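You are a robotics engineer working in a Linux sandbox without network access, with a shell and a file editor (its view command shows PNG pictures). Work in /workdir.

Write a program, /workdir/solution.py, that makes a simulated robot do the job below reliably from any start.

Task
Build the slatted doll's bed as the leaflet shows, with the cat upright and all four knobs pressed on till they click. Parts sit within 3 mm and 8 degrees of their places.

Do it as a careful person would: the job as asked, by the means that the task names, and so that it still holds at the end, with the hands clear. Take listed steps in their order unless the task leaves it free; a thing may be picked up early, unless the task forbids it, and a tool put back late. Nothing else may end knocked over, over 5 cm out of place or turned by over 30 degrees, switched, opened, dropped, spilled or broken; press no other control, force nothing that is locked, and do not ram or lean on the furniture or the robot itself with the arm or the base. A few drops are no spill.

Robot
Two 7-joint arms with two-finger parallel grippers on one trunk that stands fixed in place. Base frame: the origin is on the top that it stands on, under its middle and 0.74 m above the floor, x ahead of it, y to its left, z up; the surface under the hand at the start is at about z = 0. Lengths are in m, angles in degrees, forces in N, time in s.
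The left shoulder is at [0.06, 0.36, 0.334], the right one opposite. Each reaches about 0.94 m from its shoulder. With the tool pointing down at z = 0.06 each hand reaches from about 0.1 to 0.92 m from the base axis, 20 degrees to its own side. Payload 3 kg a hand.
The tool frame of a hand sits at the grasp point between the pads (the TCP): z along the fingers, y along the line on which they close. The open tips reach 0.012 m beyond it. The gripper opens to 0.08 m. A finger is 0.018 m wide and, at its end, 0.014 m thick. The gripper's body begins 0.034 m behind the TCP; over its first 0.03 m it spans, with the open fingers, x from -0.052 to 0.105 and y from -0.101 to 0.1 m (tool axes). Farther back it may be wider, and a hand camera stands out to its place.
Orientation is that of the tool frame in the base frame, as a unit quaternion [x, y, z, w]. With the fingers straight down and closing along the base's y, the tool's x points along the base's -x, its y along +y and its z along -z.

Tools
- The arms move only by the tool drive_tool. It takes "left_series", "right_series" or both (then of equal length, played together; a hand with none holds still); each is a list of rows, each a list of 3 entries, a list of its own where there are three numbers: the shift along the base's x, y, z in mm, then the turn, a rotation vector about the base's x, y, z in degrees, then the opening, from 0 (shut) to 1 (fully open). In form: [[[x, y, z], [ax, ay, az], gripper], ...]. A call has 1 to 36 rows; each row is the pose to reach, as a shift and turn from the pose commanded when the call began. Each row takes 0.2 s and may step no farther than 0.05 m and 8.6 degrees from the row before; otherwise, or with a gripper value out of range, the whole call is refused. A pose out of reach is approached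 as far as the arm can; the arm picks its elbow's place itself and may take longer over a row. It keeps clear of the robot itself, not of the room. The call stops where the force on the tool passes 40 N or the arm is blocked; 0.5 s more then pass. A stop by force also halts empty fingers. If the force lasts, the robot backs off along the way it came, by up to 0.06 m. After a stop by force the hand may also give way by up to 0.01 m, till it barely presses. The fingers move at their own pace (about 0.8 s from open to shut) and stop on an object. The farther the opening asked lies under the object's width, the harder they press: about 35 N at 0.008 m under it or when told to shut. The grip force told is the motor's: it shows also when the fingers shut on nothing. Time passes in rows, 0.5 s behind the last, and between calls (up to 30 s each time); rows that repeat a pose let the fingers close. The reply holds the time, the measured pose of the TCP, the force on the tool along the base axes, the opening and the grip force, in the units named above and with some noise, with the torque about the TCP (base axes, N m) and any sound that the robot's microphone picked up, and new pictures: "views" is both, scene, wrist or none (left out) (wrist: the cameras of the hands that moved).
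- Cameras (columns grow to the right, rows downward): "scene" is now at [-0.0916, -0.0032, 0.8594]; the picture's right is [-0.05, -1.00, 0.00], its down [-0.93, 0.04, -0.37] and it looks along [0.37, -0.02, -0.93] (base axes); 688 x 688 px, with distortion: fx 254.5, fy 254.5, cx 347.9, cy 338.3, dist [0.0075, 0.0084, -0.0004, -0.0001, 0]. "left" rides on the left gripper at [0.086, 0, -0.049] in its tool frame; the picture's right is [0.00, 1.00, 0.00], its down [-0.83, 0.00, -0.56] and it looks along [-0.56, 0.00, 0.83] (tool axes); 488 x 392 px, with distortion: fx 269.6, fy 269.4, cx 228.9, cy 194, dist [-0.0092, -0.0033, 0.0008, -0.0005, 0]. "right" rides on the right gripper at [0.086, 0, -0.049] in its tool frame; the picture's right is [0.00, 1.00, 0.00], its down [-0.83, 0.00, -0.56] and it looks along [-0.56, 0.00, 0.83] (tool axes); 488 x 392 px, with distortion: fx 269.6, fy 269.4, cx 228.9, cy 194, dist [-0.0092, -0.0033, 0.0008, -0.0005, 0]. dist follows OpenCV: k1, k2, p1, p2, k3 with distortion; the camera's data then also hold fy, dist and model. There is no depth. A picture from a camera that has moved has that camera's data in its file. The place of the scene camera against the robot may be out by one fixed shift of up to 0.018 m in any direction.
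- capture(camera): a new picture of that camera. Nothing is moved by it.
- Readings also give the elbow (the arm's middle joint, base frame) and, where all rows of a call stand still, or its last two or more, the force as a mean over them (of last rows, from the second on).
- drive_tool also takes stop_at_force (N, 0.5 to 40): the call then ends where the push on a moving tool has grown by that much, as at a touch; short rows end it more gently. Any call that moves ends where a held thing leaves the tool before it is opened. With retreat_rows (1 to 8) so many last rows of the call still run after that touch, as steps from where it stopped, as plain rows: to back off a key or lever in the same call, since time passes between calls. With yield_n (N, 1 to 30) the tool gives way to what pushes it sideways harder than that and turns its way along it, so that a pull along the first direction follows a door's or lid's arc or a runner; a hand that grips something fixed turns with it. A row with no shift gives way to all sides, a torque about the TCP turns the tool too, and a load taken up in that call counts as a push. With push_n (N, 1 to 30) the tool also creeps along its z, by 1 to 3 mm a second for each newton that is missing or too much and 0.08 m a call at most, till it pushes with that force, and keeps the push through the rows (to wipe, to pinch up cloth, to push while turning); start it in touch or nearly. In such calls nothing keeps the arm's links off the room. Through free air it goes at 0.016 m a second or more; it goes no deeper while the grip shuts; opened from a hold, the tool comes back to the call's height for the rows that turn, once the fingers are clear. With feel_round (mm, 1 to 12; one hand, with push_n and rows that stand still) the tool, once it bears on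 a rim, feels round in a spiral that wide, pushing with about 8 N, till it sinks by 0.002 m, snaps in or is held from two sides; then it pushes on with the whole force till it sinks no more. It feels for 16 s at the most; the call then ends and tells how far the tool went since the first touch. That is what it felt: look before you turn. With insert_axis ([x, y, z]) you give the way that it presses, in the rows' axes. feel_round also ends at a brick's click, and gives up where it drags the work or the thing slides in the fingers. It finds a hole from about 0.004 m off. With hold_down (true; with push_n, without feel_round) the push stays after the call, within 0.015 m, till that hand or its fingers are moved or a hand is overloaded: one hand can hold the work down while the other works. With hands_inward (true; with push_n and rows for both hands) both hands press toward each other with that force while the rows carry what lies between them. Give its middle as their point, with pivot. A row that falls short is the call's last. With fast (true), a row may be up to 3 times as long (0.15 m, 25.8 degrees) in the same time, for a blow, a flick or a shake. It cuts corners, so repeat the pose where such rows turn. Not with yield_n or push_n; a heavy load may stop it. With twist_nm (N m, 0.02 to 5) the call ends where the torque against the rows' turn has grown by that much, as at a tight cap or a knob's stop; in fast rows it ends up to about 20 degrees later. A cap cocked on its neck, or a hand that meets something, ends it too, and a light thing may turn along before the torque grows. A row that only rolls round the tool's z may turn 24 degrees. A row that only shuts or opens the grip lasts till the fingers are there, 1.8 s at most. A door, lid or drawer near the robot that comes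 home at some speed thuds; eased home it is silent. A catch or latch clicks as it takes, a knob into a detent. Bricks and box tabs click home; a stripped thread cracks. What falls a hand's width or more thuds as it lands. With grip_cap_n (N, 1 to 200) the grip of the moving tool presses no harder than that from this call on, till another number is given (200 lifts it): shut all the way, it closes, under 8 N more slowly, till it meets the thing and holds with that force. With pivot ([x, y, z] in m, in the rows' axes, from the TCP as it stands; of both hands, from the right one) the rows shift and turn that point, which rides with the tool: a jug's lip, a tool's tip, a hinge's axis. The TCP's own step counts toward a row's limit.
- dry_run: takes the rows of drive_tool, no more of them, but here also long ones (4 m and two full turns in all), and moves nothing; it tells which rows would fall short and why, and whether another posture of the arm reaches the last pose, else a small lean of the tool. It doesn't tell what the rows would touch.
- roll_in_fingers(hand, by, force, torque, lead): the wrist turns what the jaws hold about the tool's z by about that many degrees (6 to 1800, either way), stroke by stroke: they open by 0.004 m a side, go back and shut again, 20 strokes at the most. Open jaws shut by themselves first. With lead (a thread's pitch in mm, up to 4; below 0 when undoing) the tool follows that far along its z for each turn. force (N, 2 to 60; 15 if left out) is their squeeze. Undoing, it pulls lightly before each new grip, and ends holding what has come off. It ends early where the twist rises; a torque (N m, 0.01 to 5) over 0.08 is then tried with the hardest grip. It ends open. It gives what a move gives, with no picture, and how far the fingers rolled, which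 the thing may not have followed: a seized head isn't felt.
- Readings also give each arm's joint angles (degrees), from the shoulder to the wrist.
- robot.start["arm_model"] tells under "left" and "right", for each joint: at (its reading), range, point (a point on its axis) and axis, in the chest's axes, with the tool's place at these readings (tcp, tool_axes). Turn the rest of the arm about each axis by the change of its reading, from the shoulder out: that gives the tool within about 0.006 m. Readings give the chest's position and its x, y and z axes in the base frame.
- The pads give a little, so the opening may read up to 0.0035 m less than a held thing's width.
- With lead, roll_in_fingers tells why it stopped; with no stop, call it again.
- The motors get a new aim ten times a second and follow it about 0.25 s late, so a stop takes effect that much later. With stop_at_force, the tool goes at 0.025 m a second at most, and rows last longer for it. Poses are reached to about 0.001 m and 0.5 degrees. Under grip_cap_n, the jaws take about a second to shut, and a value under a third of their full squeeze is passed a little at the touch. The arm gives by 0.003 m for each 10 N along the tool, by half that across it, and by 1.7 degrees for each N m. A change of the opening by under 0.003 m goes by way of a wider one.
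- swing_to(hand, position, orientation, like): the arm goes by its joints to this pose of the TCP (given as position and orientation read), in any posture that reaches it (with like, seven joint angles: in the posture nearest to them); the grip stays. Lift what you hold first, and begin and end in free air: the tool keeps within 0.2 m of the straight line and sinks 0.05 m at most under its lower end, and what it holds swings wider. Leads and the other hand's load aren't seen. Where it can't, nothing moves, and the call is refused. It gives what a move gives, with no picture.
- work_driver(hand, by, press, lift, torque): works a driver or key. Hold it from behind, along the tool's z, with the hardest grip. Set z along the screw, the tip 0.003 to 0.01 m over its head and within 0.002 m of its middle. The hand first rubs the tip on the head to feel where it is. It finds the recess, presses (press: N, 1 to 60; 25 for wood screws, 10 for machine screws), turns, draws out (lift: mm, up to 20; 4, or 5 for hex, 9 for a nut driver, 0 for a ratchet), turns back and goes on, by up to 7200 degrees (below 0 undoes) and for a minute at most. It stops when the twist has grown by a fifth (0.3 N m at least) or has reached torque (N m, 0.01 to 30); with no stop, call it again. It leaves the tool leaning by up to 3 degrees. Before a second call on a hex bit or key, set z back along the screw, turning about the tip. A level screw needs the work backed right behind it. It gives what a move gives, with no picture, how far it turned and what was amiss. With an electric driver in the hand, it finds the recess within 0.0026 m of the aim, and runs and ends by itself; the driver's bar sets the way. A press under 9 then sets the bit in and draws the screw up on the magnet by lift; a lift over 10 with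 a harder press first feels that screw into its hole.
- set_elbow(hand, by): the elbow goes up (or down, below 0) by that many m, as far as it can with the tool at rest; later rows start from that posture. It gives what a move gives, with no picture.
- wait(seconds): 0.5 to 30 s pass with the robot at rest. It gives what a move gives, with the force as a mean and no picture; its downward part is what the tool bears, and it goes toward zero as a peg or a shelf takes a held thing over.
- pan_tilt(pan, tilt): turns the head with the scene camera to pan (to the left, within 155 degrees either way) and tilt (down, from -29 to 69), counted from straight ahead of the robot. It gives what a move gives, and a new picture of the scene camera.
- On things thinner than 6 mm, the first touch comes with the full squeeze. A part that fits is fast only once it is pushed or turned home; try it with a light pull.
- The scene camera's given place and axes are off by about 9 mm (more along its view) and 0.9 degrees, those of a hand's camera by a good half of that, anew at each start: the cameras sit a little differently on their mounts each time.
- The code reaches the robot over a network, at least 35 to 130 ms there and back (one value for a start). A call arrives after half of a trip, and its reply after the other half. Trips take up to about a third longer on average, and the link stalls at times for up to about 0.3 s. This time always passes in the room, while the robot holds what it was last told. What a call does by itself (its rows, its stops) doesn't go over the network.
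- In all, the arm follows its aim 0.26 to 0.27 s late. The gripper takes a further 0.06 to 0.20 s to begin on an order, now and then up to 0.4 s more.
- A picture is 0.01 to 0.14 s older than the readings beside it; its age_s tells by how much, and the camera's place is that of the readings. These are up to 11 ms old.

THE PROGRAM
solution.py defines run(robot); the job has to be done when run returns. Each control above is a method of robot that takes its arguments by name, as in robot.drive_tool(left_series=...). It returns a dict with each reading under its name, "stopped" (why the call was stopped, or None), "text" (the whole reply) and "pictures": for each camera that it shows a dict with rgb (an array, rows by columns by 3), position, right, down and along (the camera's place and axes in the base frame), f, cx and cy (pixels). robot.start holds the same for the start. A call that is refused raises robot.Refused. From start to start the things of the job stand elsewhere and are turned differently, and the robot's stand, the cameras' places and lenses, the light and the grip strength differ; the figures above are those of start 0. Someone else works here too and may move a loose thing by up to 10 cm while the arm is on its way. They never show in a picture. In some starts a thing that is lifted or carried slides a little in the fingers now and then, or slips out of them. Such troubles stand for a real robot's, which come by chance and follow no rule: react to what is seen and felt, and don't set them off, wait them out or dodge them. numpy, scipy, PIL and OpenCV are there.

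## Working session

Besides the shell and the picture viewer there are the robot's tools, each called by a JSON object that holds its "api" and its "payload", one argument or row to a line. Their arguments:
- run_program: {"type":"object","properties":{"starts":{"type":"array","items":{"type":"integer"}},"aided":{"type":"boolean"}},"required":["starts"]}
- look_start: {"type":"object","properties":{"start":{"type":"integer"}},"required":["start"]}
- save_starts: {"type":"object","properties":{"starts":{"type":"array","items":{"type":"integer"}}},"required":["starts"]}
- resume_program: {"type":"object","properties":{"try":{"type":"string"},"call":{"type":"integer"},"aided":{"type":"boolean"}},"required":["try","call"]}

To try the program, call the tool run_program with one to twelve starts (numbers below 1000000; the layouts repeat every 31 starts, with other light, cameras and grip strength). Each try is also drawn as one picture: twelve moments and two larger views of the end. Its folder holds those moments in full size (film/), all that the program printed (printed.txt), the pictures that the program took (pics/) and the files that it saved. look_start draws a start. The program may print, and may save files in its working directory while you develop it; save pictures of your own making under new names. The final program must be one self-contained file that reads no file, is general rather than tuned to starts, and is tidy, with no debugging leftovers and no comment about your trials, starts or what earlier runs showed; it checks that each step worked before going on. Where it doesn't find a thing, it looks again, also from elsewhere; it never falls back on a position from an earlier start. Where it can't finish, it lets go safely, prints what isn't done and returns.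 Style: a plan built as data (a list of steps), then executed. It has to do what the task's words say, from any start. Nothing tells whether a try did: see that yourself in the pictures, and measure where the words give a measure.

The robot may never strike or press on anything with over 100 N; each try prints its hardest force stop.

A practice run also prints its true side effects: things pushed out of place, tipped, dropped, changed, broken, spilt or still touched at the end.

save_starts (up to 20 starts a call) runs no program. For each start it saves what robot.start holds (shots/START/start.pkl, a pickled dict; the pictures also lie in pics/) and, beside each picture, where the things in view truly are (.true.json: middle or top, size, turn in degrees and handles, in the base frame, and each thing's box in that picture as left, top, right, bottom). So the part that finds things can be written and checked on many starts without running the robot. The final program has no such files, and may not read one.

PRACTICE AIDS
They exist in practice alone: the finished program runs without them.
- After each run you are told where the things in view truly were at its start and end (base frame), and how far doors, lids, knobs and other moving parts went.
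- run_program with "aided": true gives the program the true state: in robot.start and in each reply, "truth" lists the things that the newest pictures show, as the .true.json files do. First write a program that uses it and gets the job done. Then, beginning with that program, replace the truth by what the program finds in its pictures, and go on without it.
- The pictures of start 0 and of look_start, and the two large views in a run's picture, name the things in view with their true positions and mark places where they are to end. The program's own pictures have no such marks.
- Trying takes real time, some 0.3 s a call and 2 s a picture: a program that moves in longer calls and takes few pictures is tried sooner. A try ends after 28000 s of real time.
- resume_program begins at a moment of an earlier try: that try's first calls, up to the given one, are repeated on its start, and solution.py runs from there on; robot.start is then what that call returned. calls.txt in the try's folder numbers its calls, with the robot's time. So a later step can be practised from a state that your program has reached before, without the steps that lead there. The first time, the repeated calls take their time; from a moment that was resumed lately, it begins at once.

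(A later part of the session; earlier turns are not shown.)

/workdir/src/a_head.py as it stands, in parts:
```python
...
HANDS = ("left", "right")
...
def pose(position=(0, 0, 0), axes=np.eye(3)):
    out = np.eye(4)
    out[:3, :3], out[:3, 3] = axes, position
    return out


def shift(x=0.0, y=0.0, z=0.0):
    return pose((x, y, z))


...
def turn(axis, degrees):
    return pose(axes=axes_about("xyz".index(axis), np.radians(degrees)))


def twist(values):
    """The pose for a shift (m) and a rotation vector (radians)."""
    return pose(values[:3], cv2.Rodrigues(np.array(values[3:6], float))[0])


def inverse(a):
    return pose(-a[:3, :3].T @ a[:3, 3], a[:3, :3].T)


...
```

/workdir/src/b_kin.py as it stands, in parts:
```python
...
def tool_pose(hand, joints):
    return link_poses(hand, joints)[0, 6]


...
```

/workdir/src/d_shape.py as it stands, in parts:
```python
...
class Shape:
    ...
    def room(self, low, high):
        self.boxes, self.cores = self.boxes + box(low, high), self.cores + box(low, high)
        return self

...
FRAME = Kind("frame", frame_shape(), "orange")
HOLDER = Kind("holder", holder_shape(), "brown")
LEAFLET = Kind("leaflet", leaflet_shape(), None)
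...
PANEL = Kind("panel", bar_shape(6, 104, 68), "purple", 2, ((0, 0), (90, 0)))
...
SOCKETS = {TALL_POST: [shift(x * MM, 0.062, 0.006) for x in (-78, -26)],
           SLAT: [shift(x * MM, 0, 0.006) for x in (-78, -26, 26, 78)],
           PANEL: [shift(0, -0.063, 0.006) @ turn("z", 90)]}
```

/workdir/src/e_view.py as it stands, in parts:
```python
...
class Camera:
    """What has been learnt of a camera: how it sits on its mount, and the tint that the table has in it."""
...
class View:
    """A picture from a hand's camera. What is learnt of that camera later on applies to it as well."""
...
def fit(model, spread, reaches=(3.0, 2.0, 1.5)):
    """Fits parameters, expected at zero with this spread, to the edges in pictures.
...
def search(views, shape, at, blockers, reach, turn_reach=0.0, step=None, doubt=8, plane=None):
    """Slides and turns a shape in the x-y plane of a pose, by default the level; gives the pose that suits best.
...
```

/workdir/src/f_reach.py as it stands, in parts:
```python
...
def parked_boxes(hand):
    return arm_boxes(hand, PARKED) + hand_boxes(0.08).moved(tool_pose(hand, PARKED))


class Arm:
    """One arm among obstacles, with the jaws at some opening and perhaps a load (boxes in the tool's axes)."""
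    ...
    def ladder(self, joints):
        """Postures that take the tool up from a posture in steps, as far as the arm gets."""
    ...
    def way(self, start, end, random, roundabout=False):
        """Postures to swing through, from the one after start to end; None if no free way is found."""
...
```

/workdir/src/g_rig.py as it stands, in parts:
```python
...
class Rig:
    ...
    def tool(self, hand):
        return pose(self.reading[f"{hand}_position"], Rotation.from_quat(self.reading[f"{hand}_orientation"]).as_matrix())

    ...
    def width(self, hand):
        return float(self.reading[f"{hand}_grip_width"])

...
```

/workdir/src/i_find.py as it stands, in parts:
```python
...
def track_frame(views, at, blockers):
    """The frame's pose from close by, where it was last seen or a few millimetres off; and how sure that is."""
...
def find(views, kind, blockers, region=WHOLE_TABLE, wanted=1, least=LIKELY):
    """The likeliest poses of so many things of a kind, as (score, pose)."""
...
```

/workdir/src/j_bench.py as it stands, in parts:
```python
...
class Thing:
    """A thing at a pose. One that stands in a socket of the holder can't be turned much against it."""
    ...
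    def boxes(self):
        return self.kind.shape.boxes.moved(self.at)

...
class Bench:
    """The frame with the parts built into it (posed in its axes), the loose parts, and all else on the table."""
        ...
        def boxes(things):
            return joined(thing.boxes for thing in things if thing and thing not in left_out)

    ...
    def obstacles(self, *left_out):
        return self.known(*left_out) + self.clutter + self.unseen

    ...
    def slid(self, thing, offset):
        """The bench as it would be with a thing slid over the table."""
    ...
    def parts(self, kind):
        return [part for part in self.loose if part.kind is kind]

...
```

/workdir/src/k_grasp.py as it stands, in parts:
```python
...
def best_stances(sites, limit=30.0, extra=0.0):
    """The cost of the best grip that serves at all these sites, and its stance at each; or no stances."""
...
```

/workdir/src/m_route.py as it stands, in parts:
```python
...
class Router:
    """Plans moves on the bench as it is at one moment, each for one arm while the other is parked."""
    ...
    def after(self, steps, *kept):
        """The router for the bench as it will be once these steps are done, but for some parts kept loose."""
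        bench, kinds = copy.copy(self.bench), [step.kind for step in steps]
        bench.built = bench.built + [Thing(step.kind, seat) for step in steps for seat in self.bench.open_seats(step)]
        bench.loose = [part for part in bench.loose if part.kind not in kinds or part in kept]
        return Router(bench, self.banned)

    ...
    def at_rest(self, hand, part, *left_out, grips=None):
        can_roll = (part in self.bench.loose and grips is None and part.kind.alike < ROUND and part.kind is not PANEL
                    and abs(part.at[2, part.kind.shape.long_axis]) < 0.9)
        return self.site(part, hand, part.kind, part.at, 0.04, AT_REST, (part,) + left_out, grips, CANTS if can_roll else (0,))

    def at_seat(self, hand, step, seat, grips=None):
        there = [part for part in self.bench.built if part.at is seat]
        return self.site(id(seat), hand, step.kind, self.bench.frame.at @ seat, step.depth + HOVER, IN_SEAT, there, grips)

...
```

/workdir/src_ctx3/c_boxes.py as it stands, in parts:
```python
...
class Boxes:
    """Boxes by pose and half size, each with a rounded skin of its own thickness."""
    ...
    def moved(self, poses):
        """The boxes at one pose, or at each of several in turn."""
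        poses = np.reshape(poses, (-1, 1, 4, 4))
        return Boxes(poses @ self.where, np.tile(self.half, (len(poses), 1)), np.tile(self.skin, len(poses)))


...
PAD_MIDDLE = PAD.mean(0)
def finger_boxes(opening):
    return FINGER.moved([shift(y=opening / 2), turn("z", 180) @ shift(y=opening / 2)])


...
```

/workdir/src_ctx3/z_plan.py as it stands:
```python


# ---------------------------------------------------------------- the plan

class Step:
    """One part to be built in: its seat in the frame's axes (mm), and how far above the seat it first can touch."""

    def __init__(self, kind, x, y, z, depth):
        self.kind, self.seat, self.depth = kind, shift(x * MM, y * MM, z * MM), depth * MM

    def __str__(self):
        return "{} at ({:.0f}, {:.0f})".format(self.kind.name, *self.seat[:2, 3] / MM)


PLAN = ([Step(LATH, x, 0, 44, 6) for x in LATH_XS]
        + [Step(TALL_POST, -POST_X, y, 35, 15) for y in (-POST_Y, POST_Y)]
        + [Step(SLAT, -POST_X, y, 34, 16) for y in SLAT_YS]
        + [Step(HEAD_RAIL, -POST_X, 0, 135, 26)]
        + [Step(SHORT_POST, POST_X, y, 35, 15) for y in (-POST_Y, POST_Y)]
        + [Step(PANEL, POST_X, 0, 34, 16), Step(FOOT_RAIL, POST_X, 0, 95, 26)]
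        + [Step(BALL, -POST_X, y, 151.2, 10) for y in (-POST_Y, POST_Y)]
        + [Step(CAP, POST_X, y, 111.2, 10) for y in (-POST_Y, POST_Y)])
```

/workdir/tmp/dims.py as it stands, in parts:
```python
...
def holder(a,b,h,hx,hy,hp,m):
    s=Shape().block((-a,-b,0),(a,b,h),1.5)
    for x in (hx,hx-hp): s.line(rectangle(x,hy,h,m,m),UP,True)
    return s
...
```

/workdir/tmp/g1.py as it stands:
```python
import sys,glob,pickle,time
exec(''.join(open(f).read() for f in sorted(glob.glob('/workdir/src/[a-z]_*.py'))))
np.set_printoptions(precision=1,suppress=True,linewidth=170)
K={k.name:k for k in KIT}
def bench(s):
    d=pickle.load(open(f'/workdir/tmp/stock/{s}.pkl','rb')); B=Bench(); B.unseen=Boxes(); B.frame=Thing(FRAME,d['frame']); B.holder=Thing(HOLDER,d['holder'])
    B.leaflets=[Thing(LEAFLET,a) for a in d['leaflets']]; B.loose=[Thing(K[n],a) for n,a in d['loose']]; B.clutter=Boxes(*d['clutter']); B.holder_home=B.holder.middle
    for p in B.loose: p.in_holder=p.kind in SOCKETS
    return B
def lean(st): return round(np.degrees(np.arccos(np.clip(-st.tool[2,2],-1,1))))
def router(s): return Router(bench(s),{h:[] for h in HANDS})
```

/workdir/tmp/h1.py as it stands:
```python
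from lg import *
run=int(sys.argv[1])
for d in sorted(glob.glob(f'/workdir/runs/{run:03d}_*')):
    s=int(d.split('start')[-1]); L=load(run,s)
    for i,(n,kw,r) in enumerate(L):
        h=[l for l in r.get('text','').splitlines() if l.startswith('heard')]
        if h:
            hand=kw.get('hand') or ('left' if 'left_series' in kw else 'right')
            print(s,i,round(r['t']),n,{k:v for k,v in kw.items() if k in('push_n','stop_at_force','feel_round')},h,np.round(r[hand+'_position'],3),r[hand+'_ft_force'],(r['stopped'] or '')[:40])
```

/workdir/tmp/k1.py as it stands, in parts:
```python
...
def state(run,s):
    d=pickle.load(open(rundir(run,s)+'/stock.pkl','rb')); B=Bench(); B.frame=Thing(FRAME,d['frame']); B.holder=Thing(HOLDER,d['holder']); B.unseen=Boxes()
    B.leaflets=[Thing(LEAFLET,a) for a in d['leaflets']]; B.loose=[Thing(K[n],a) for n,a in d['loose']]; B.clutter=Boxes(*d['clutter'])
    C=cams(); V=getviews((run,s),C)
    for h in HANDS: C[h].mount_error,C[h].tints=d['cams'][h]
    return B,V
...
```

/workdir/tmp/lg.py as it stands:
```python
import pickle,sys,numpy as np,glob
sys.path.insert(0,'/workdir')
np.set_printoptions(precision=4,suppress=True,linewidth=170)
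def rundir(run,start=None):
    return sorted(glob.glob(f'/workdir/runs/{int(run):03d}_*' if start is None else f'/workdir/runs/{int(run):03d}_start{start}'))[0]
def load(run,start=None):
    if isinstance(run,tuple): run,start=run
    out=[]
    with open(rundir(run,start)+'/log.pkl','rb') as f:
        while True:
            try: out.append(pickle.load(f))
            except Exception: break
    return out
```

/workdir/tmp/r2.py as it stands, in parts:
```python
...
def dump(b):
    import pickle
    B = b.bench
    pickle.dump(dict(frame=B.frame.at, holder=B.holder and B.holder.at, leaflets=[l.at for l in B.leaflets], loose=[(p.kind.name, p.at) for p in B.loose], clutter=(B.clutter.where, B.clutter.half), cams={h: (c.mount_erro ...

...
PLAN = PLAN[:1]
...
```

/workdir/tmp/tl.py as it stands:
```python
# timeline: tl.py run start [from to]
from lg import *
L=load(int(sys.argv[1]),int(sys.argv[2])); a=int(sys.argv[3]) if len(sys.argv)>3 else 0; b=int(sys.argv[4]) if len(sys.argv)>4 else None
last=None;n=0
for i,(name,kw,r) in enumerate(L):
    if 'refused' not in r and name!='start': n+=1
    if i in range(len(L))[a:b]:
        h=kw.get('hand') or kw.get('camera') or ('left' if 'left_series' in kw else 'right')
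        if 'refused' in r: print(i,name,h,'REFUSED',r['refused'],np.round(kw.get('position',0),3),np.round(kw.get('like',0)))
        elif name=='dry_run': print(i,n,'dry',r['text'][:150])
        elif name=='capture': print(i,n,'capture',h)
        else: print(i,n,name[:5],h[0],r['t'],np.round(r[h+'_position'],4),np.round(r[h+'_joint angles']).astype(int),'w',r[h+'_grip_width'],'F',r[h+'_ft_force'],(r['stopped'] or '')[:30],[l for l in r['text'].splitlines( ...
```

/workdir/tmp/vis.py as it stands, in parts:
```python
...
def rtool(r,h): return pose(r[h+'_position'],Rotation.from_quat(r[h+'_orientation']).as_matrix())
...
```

View /workdir/tmp/a.png

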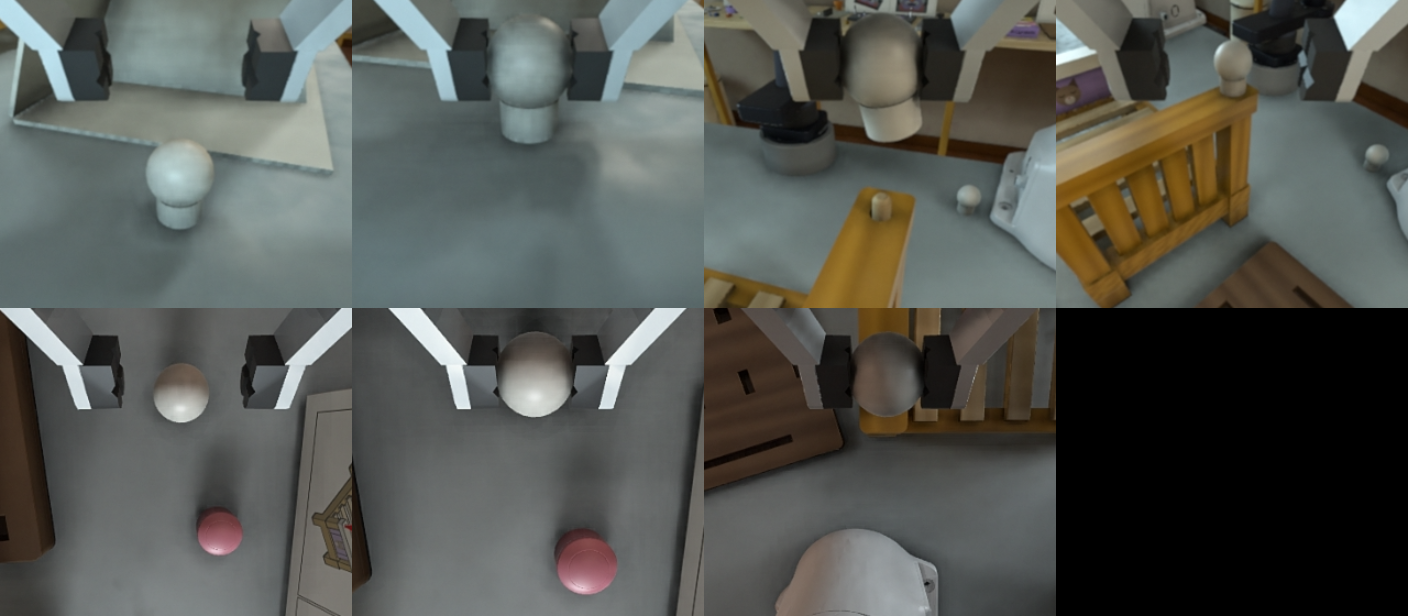

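```bash
cd /workdir/tmp && cat > m5.py <<'EOF'
from lg import *
for i,(n,kw,r) in enumerate(load((29,6208))):
    if 't' in r and 1050<r['t']<1092 and n=='drive_tool':
        L=r['text'].splitlines()
        print(i,r['t'],r['left_position'],r['left_ft_force'],{k:v for k,v in kw.items() if 'series' not in k},[l[:260] for l in L if l.startswith('heard') or 'felt' in l or 'feel' in l or 'went' in l])
EOF
python m5.py; python tl.py 029 3109 425 445 | cut -c1-150 | grep -v capture | head -14; grep -n "no free way" -B1 ../runs/029_start6219/log.txt | cut -c1-150 | head -4
```

```text
536 1054.8 [0.2318, 0.2867, 0.1841] [0.3, -0.8, 0.0] {'stop_at_force': 4} []
537 1072.0 [0.2321, 0.29, 0.1841] [0.4, -0.5, 3.7] {'push_n': 4, 'feel_round': 3, 'insert_axis': [0.0, 0.0, -1.0]} ['the left tool went since the first touch: [0.0001, 0.0024, 0.0]', 'heard: pop']
538 1077.5 [0.233, 0.2878, 0.1744] [0.7, -0.4, 0.6] {'push_n': 4, 'feel_round': 5, 'insert_axis': [0.0, 0.0, -1.0]} ['the left tool went since the first touch: [0.0011, -0.002, -0.0096]', 'heard: snap']
539 1078.5 [0.233, 0.2878, 0.1743] [0.2, 0.0, 0.0] {} []
540 1080.0 [0.2334, 0.2881, 0.2174] [-0.7, 0.0, 0.2] {} []
426 424 swing r 796.9 [0.2791 0.2998 0.2006] [  63   38    5   83   18   68 -118] w 0.0216 F [0.6, -0.1, 0.5]  
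427 425 swing r 800.1 [0.1999 0.2152 0.2313] [ 78   9  -2 128   6  29 -17] w 0.0216 F [0.3, 0.6, -0.3]  
428 426 swing r 801.4 [0.2099 0.2541 0.1112] [ 76  28   1 120   8  17 -18] w 0.0216 F [-0.1, -0.4, -0.5]  
430 428 swing r 802.4 [0.2079 0.2518 0.1114] [ 76  28   1 120   8  17 -18] w 0.0216 F [-0.6, 0.1, -0.4]  
431 429 drive r 804.8 [0.2083 0.2517 0.0721] [ 75  33   2 119   8  13 -19] w 0.0216 F [0.6, 0.4, 0.0]  
432 430 drive r 806.0 [0.2083 0.2516 0.0719] [ 75  33   2 119   8  13 -19] w 0.0054 F [-0.8, -0.3, 0.7]  
433 431 drive r 808.6 [0.2085 0.2518 0.0872] [ 75  31   2 120   8  14 -18] w 0.0054 F [0.4, 0.0, -0.7]  
435 433 drive r 810.0 [0.2083 0.2516 0.1126] [ 75  28   2 120   7  17 -18] w 0.0054 F [0.2, -0.6, 0.7]  
436 434 swing r 813.1 [0.198  0.2125 0.2923] [ 87   3 -11 125   6  37 -16] w 0.0054 F [0.4, 0.2, 0.1]  
437 435 swing r 817.2 [ 0.4135 -0.1751  0.2265] [  42  -10  -17  144    4   59 -156] w 0.0054 F [-0.2, -0.1, 0.2]  
438 436 swing r 818.5 [ 0.4137 -0.1752  0.1063] [  26    7   -1  147   10   40 -163] w 0.0054 F [-0.2, -0.1, -1.2]  
439 437 drive r 819.9 [ 0.4142 -0.1749  0.0767] [  26   12    0  146   12   36 -164] w 0.0054 F [0.6, -0.1, -0.3]  
440 438 drive r 823.2 [ 0.4143 -0.1751  0.066 ] [  26   14    0  146   12   34 -164] w 0.0054 F [-0.4, -0.6, -0.4] stopped in row 14 (right hand) 
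441 439 drive r 824.2 [ 0.414  -0.1747  0.066 ] [  26   14    0  146   12   34 -164] w 0.0216 F [-0.2, -1.0, 0.3]  
38-panel [117.   0.] r 802 c10.7 seen 0.66 p0.94 s0.8 [-2.  -0.9] seen 0.55 p0.94 s0.8 [0.9 2. ] w-0.4  Fz -0.3
39: ! Trouble('there is no free way for the right arm') 835.9 [0.247 0.287 0.111]
--
41-panel [117.   0.] r 836 c2.0
```

View /workdir/runs/029_start6208/film.png

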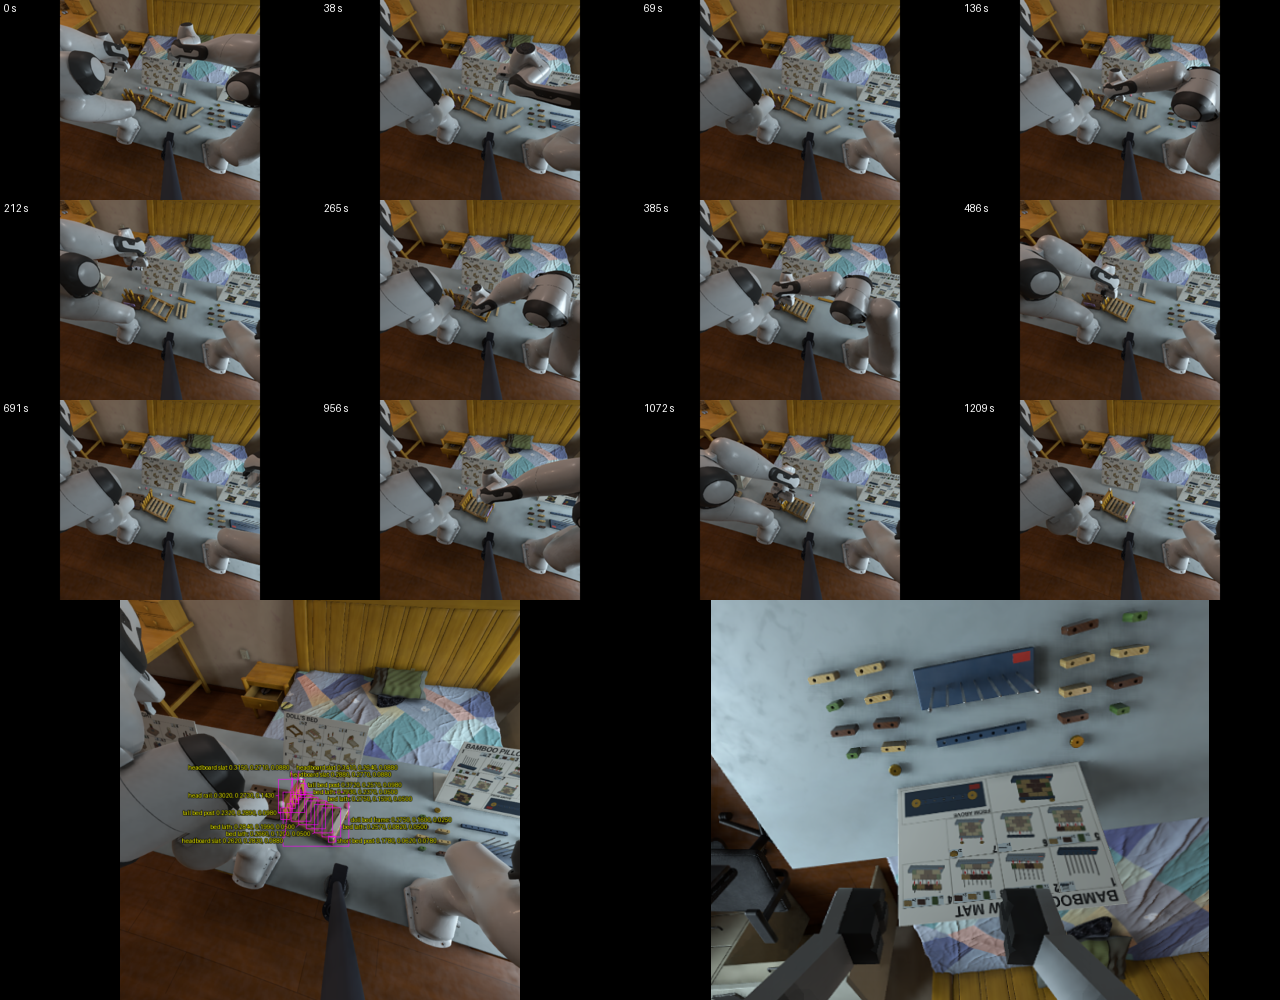

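```bash
cd /workdir/tmp && python h1.py 029 2>&1 | cut -c1-160 | head -14; cat > m6.py <<'EOF'
from g1 import *
from lg import rundir
def benchrun(run,s):
    d=pickle.load(open(rundir(run,s)+'/stock.pkl','rb')); B=Bench(); B.unseen=Boxes(); B.frame=Thing(FRAME,d['frame']); B.holder=Thing(HOLDER,d['holder'])
    B.leaflets=[Thing(LEAFLET,a) for a in d['leaflets']]; B.loose=[Thing(K[n],a) for n,a in d['loose']]; B.clutter=Boxes(*d['clutter']); B.holder_home=B.holder.middle
    for p in B.loose: p.in_holder=p.kind in SOCKETS
    return B
if __name__=='__main__':
  for s,off in ((30,(0,0,0)),(3109,(.015,-.026,0))):
    B=benchrun(29,s); B=B.slid(B.holder,np.array(off)); R=Router(B,{h:[] for h in HANDS}).after(PLAN[:5]); p=R.bench.parts(PANEL)[0]
    c,st=best_stances([R.at_rest('right',p),R.at_seat('right',PLAN[5],PLAN[5].seats[0])],40)
    print(s,c,[(x.above.round(),lean(x)) for x in st])
    load=PANEL.shape.boxes.moved(inverse(st[0].grip))
    A=Arm('right',R.bench.obstacles(p),parked_boxes('left'),.006,load)
    for x in st:
        L=A.ladder(x.above); print(' room',round(A.room(x.above)*1e3,1),[(tool_pose('right',q)[:3,3].round(2).tolist(),q.round().tolist()) for q in L[::3]+L[-1:]],len(L))
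    t=time.time(); w=A.way(st[0].above,st[1].above,np.random.default_rng(0)); print(w and len(w),time.time()-t)
EOF
python m6.py
```

```text
27 81 184 swing_to {} ['heard: thud'] [0.199 0.219 0.429] [1.8, -0.5, -2.2] stopped (right hand): the held thing lef
27 572 1222 drive_tool {'stop_at_force': 4} ['heard: snap'] [0.386 0.476 0.176] [-0.8, 0.3, 2.3] 
27 616 1343 drive_tool {'stop_at_force': 4} ['heard: snap'] [0.273 0.331 0.175] [0.2, 0.1, 0.9] stopped in row 21 (left hand): the force
27 642 1387 drive_tool {'stop_at_force': 4} ['heard: snap'] [0.408 0.095 0.128] [0.6, 0.5, 1.1] stopped in row 22 (left hand): the force
27 686 1498 drive_tool {'stop_at_force': 4} ['heard: snap'] [0.318 0.099 0.128] [1.0, 0.7, 1.0] stopped in row 22 (right hand): the forc
30 1082 2084 swing_to {} ['heard: thud'] [0.285 0.218 0.209] [0.3, 0.4, 0.8] 
3102 507 941 drive_tool {'stop_at_force': 4} ['heard: snap'] [0.39  0.09  0.175] [-0.5, -0.3, 0.3] stopped in row 21 (left hand): the force
3102 526 970 drive_tool {'stop_at_force': 4} ['heard: snap'] [0.246 0.091 0.176] [0.2, 1.0, 0.7] stopped in row 21 (left hand): the force
3102 548 1010 drive_tool {'stop_at_force': 4} ['heard: snap'] [ 0.243 -0.142  0.128] [0.0, 0.1, 1.0] stopped in row 22 (left hand): the force
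3102 567 1040 drive_tool {'stop_at_force': 4} ['heard: snap'] [ 0.386 -0.142  0.128] [1.3, 0.8, 2.9] 
3107 429 813 drive_tool {'stop_at_force': 4} ['heard: snap'] [ 0.112 -0.042  0.175] [-0.3, 1.0, -0.8] stopped in row 22 (left hand): the force
3107 449 848 drive_tool {'stop_at_force': 4} ['heard: snap'] [0.12  0.101 0.176] [0.0, -0.6, 2.4] 
3107 469 884 drive_tool {'stop_at_force': 4} ['heard: snap'] [0.355 0.085 0.124] [-0.9, -0.4, 0.8] stopped in row 21 (right hand): the forc
3107 487 913 drive_tool {'stop_at_force': 4} ['heard: snap'] [ 0.347 -0.057  0.128] [0.7, 0.4, 1.3] stopped in row 21 (right hand): the forc
30 7.010195029281356 [(array([  52.,   42.,   23.,  100.,  -18.,   28., -190.]), 15), (array([ 57.,   4., -10., 146.,  17.,  42.,  32.]), 15)]
 room -0.8 [([0.26, 0.32, 0.11], [52.0, 42.0, 23.0, 100.0, -18.0, 28.0, -190.0]), ([0.24, 0.27, 0.13], [49.0, 33.0, 25.0, 113.0, -17.0, 24.0, -190.0])] 2
 room -6.0 [([0.33, -0.05, 0.13], [57.0, 4.0, -10.0, 146.0, 17.0, 42.0, 32.0]), ([0.33, -0.05, 0.13], [57.0, 4.0, -10.0, 146.0, 17.0, 42.0, 32.0])] 1
None 1.0513091087341309
3109 10.159536882680877 [(array([ 74.,  29.,   2., 119.,   6.,  18., -16.]), 15), (array([  42.,    4.,    1.,  146.,   16.,   42., -148.]), 15)]
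 room -6.9 [([0.21, 0.26, 0.11], [74.0, 29.0, 2.0, 119.0, 6.0, 18.0, -16.0]), ([0.2, 0.22, 0.29], [94.0, 5.0, -19.0, 124.0, 7.0, 37.0, -16.0]), ([0.2, 0.22, 0.47], [18.0, -5.0, 55.0, 106.0, 9.0, 63.0, -16.0]), ([0.2, 0.22, 0.47], [18.0, -5.0, 55.0, 106.0, 9.0, 63.0, -16.0])] 7
 room -6.0 [([0.35, -0.07, 0.13], [42.0, 4.0, 1.0, 146.0, 16.0, 42.0, -148.0]), ([0.35, -0.07, 0.13], [42.0, 4.0, 1.0, 146.0, 16.0, 42.0, -148.0])] 1
3 0.7661283016204834
```

```bash
cd /workdir/tmp && cat > n1.py <<'EOF'
# reconstruct (post-grip view, sight view, in-hand pose) for each placement -> inhand.pkl
from k1 import *
import re
out=[]
for run,s in [(29,int(a)) for a in sys.argv[2:]]:
    B,V=state(run,s); L=load((run,s)); F=B.frame.at; built=Boxes()
    lines=[(m.group(1),np.array(m.group(2).split(),float),float(m.group(3)),l) for l in open(rundir(run,s)+'/log.txt') for m in [re.match(r'([a-z ]+) \[([^]]*)\] [lr] (\d+) c',l)] if m and ' > ' in l and ' w' in l]
    for name,xy,t,l in lines:
        i=next(i for i,(n,kw,r) in enumerate(L) if n=='drive_tool' and kw.get('stop_at_force')==4 and r.get('t',0)>t)
        W=[v for v in V if v.call<i][-2:]; kw=L[i-1][1]
        step=next(st for st in PLAN if st.kind.name==name); seat=min(step.seats,key=lambda a:np.linalg.norm(a[:2,3]*1e3-xy))
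        F2,sc=track_frame([W[1]],F,built.moved(F))
        if sc<.55:
            f=find([W[1]],FRAME,Boxes(),least=.2)
            if f: a=f[0][1]; F2,sc=track_frame([W[1]],a if a[:2,0]@F[:2,0]>0 else a@turn('z',180),built.moved(F))
        built+=step.kind.shape.boxes.moved(seat)
        if sc<.55 or L[i-1][0]!='swing_to' or W[0].r[W[0].name+'_grip_width']>.03: continue
        F=F2; cmd=pose(kw['position'],Rotation.from_quat(kw['orientation']).as_matrix())
        held=inverse(cmd)@shift(z=step.depth+.008)@F@seat
        out.append(dict(s=s,name=name,t=t,held=held,tail=l[l.index(' > '):].strip()[:110],views=[dict(pic=v.lens,tool=rtool(v.r,v.name),err=v.source.mount_error,tints=v.source.tints,w=v.r[v.name+'_grip_width']) for v in W]))
    print(s,len(out),flush=True)
pickle.dump(out,open(sys.argv[1],'wb'))
EOF
(python n1.py ih1.pkl 21 3112 30 3102 15 3111 > n1a.txt 2>&1 & python n1.py ih2.pkl 6219 6208 3118 3107 27 > n1b.txt 2>&1; wait; tail -n 3 n1a.txt n1b.txt)
cat > n2.py <<'EOF'
from k1 import *
D=pickle.load(open('ih1.pkl','rb'))+pickle.load(open('ih2.pkl','rb'))
def mk(d):
    c=Camera(); c.mount_error,c.tints=d['err'],list(d['tints'])
    v=View(d['pic'],c,d['tool'],finger_boxes(d['w']).moved(d['tool'])); v.name='x'; v.rgb=d['pic']['rgb']; return v
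def infit(v,kind,held,spread=(.002,.002,.05)):
    def placed(x): return v.tool@shift(*PAD_MIDDLE)@twist([x[0],0,x[1],0,x[2],0])@shift(*-PAD_MIDDLE)@held
    x,cov,ag=fit(lambda x:[(v,v.camera,kind.shape,placed(x),Boxes())],spread,(6.,4.,2.5,1.5))
    return x,np.sqrt(np.diag(cov)),ag,search([v],kind.shape,placed(x),Boxes(),0.)[1]
if __name__=='__main__':
  for name in K:
    print(name); rows=[]
    for d in D:
        if d['name']!=name: continue
        R=[infit(mk(v),K[name],d['held']) for v in d['views']]; dx=(R[1][0]-R[0][0])*[1e3,1e3,57.3]
        rows.append([*dx,R[0][2],R[1][2],R[0][3],R[1][3]])
        if abs(dx[:2]).max()>1.2 or abs(dx[2])>2 or R[1][2]<.7*R[0][2] or R[1][3]<.6*R[0][3]: print('  ',d['s'],int(d['t']),dx.round(1),'ag %.2f %.2f ol %.2f %.2f'%tuple(rows[-1][3:]),d['tail'][:60])
    rows=np.array(rows); print('   n',len(rows),'median',np.median(np.abs(rows),0).round(2))
EOF
python n2.py
```

```text
==> n1a.txt <==
3102 42
15 45
3111 48

==> n1b.txt <==
3118 52
3107 68
27 84
panel
   30 710 [ 1.6 -1.2  0.3] ag 0.67 0.80 ol 0.70 0.72 > [ 0.2 -0.2 14.7] feel 4 [-0.3  0.2  0.1]
   3118 813 [-0.3  2.5 -4.4] ag 1.00 0.65 ol 0.94 0.41 > [-0.1 -0.5  0.3]
   n 5 median [0.28 0.76 0.43 0.83 0.69 0.82 0.6 ]
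tall post
   3102 367 [-2.7  0.9  1. ] ag 0.66 0.87 ol 0.44 0.63 > [-0.1  0.2 -0. ]
   6208 295 [-1.5  0.7  0.9] ag 0.76 0.76 ol 0.68 0.69 > [-0.1  0.3 12.9] feel 19 [-2.5 -2.2  0. ]
   3107 294 [-2.4  0.9  1.8] ag 0.36 0.61 ol 0.43 0.44 > [-0.3 -0.   0.1]
   27 563 [ 2.1 -0.7 -0.6] ag 0.48 0.57 ol 0.41 0.50 > [-0.2  0.4 13.3] feel 20 [ 0.3 -1.  -0.3]
   n 12 median [0.56 0.57 0.67 0.6  0.62 0.58 0.55]
slat
   30 393 [ 0.9 -0.5  1.5] ag 0.50 0.41 ol 0.56 0.32 > [-0.2 -0.   0. ]
   30 422 [-0.6  1.6  3.1] ag 0.88 0.65 ol 0.67 0.49 > [ 0.2 -0.2  0. ]
   30 450 [-0.   0.7  3.1] ag 0.88 0.55 ol 0.71 0.27 > [-0.1  0.2 -0.3]
   30 517 [3.1 1.5 7.2] ag 0.98 0.59 ol 0.79 0.60 > [ 0.  -0.  -0.1]
   3102 471 [ 0.1 -0.  -0.2] ag 0.93 0.67 ol 0.79 0.44 > [ 0.2  0.  -0.3]
   3102 500 [-1.5 -0.8  3. ] ag 0.89 0.72 ol 0.84 0.38 > [ 0.7  0.3 14.8] feel 5 [ 1.  -0.1  0.3]
   6219 563 [1.1 0.7 2.5] ag 0.51 0.65 ol 0.57 0.53 > [ 0.9  0.4 15.8] feel 5 [ 3.1  0.2 -0.1]
   6219 593 [ 0.7 -1.7  0.2] ag 0.83 0.43 ol 0.80 0.13 > [ 0.8  0.1 15.9] feel 7 [ 4.4 -0.1 -0.2]
   6219 626 [ 0.2 -1.7 -5.1] ag 0.51 0.52 ol 0.54 0.42 > [-0.5  0.3 15.7] feel 7 [ 0.4 -0.6 -0.4]
   6219 660 [-1.6 -1.4  2. ] ag 0.89 0.33 ol 0.84 0.28 > [ 0.1 -0.3  1.2]
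   6208 391 [-0.8  1.3 -1.1] ag 0.54 0.64 ol 0.65 0.36 > [0.8 0.4 0.2]
   6208 422 [-0.1  0.3  1.3] ag 0.42 0.32 ol 0.64 0.16 > [-0.7 -0.3 15.3] feel 17 [-1.8 -0.6 14.3] feel 17 [ 2.2  1
   6208 561 [ 0.2 -0.8 -2.2] ag 0.74 0.51 ol 0.80 0.41 > [-0.2  0.   0.1]
   6208 640 [-1.6  0.7  1.4] ag 0.70 0.84 ol 0.42 0.49 > [ 0.1  0.1 14.7] feel 5 [-0.3 -0.4 -0. ]
   3118 498 [ 1.3 -1.3 -0.8] ag 0.80 0.68 ol 0.49 0.41 > [ 0.4 -0.2 16. ] feel 6 [ 4.   0.2 -0. ]
   3118 531 [-0.3 -1.4  0.5] ag 0.82 0.52 ol 0.68 0.44 > [-0.3  0.   0.3]
   3118 567 [ 0.3 -0.4 -0.5] ag 0.70 0.51 ol 0.65 0.33 > [-0.3 -0.5  0. ]
   3107 450 [0.9 0.5 2.2] ag 0.53 0.26 ol 0.48 0.30 > [ 0.4 -0.4 14.4] feel 20 [-0.3  1.4 -0.5]
   27 624 [-1.4  0.9  0.5] ag 0.78 0.57 ol 0.53 0.43 > [ 0.   0.  14.4] feel 20 [-0.6  1.2 -0.8]
   27 718 [-0.2 -0.9 -0.7] ag 0.57 0.33 ol 0.50 0.35 > [0.2 0.2 0.1]
   27 757 [-0.5 -1.9 -1.4] ag 0.27 0.32 ol 0.44 0.22 > [-0.2  0.  14.4] feel 20 [-1.  -0.4 -0.4]
   n 28 median [0.53 0.77 1.15 0.77 0.58 0.65 0.42]
head rail
   6208 683 [-0.1  3.2 -1.6] ag 0.05 0.25 ol 0.09 0.20 > [0.  0.5 0. ]
   27 816 [-0.2  3.8  2.7] ag 0.15 0.29 ol 0.08 0.21 > [ 0.7 -0.3 -0.1]
   n 6 median [0.07 0.04 0.21 0.58 0.56 0.63 0.56]
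lath
   21 139 [ 0.4 -1.2 -0.4] ag 0.69 0.12 ol 0.54 0.02 > [ 0.4 -0.6 -0.2]
   21 183 [-0.7  2.6 -1.9] ag 0.63 0.78 ol 0.69 0.70 > [0.4 0.3 0.2]
   21 244 [-0.2  3.7 -0.6] ag 0.60 0.77 ol 0.80 0.52 > [ 0.1 -0.1  2.7] feel 7 [-4.6 -0.9  1.8]
   3112 87 [ 1.7 -1.8 -0.6] ag 0.96 0.29 ol 0.70 0.23 > [-0.5  0.4 -2.1]
   30 83 [-0.3 -1.  -2.3] ag 0.73 0.65 ol 0.73 0.59 > [0.  0.2 4.9] feel 7 [1.1 0.  0.2]
   30 199 [ 3.6  1.6 11. ] ag 0.77 0.53 ol 0.61 0.37 > [-0.6 -0.3 -0.4]
   3102 86 [-0.8 -0.9 -2.7] ag 0.75 0.77 ol 0.76 0.70 > [ 0.1 -0.2  0.3]
   3102 168 [-0.1 -2.2 -1.9] ag 0.68 0.87 ol 0.56 0.69 > [0.  0.1 4.4] feel 6 [ 1.4  1.4 -0.3]
   3102 329 [0.1 0.1 3.1] ag 0.47 0.98 ol 0.39 0.73 > [ 0.3 -0.5  0.1]
   3111 195 [0.2 0.8 3.6] ag 0.70 0.64 ol 0.79 0.60 > [-0.6 -0.2  0.1]
   3111 236 [-0.6 -1.7 -1.8] ag 0.63 0.74 ol 0.57 0.53 > [ 0.2  0.  -0.3]
   6219 207 [0.5 1.3 1.2] ag 0.67 0.67 ol 0.55 0.52 > [ 0.4 -0.3  5.2] feel 7 [-2.2 -4.1  0.4]
   6219 249 [-0.2  1.3  0.2] ag 0.67 0.51 ol 0.63 0.52 > [0.7 0.2 1.4] feel 17 [-3.7  3.7  1.1]
   6219 310 [-0.3 -2.2 -1.9] ag 0.73 0.64 ol 0.73 0.67 > [0.3 0.  0.1]
   6219 339 [-0.3 -2.1 -2. ] ag 0.65 0.58 ol 0.69 0.63 > [ 0.3  0.3 -0.1]
   6208 202 [-0.3 -1.4 -2. ] ag 0.68 0.69 ol 0.67 0.61 > [-0.1  0.6  0.2]
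   6208 238 [ 0.2 -0.4  2.8] ag 0.74 0.63 ol 0.71 0.59 > [-0.4  0.2  0.4]
   3118 140 [ 1.5 -5.3  0. ] ag 0.78 0.71 ol 0.65 0.55 > [-0.1  0.1  0.6]
   3118 177 [-0.1 -1.5 -3.9] ag 0.63 0.76 ol 0.60 0.46 > [-0.   0.6  0.1]
   3118 327 [1.3 4.5 8.1] ag 0.52 0.40 ol 0.55 0.30 > [0.1 0.2 0.6]
   3107 130 [ 0.9 -3.9 -0.8] ag 0.71 0.67 ol 0.60 0.65 > [0.2 0.9 6.1] feel 6 [ 1.2 -1.8  0.4]
   3107 169 [-0.4  1.3 -0.8] ag 0.77 0.67 ol 0.76 0.49 > [0.  0.4 3.8] feel 7 [-0.8 -2.9  0.2]
   3107 214 [ 0.3 -2.6  4.4] ag 0.98 0.63 ol 0.71 0.46 > [-0.5  0.4  4.7] feel 4 [0.  1.1 0. ]
   n 49 median [0.28 0.8  0.6  0.71 0.71 0.68 0.59]
foot rail
   n 0 median nan
short post
   3102 604 [-0.5 -0.   2.4] ag 0.84 0.86 ol 0.84 0.61 > [ 0.7  0.4 14.3] feel 5 [-0.2 -0.  -0.1]
   6208 819 [ 0.5 -1.4  0.9] ag 0.67 0.62 ol 0.60 0.61 > [-0.1 -0.3 13.7] feel 4 [-0.3 -0.2 -0.1]
   3118 662 [ 1.3 -0.7  0.7] ag 0.87 0.90 ol 0.75 0.68 > [-0.3  0.1 -0. ]
   3107 678 [-1.6  0.6  1. ] ag 0.68 0.68 ol 0.65 0.67 > [-0.3 -0.1 -0.2]
   n 14 median [0.51 0.24 0.8  0.73 0.69 0.62 0.61]
flat knob
   3107 852 [-2.2  0.6  1.4] ag 0.36 0.67 ol 0.49 0.59 > [ 0.2  0.1 -0.1] ['snap']
   n 8 median [0.31 0.13 0.34 0.82 0.82 0.74 0.76]
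ball knob
   3118 941 [ 1.5 -1.1 -0.9] ag 0.75 0.82 ol 0.58 0.44 > [ 0.3  0.1 -0.1] ['snap']
   3107 781 [ 0.4  0.2 -2.4] ag 0.47 0.61 ol 0.46 0.44 > [ 0.6 -0.3 -0.3] ['snap']
   n 10 median [0.32 0.25 0.74 0.73 0.82 0.57 0.51]
numpy/_core/fromnumeric.py:3860: RuntimeWarning: Mean of empty slice.
  return _methods._mean(a, axis=axis, dtype=dtype,
numpy/_core/_methods.py:144: RuntimeWarning: invalid value encountered in scalar divide
  ret = ret.dtype.type(ret / rcount)
```

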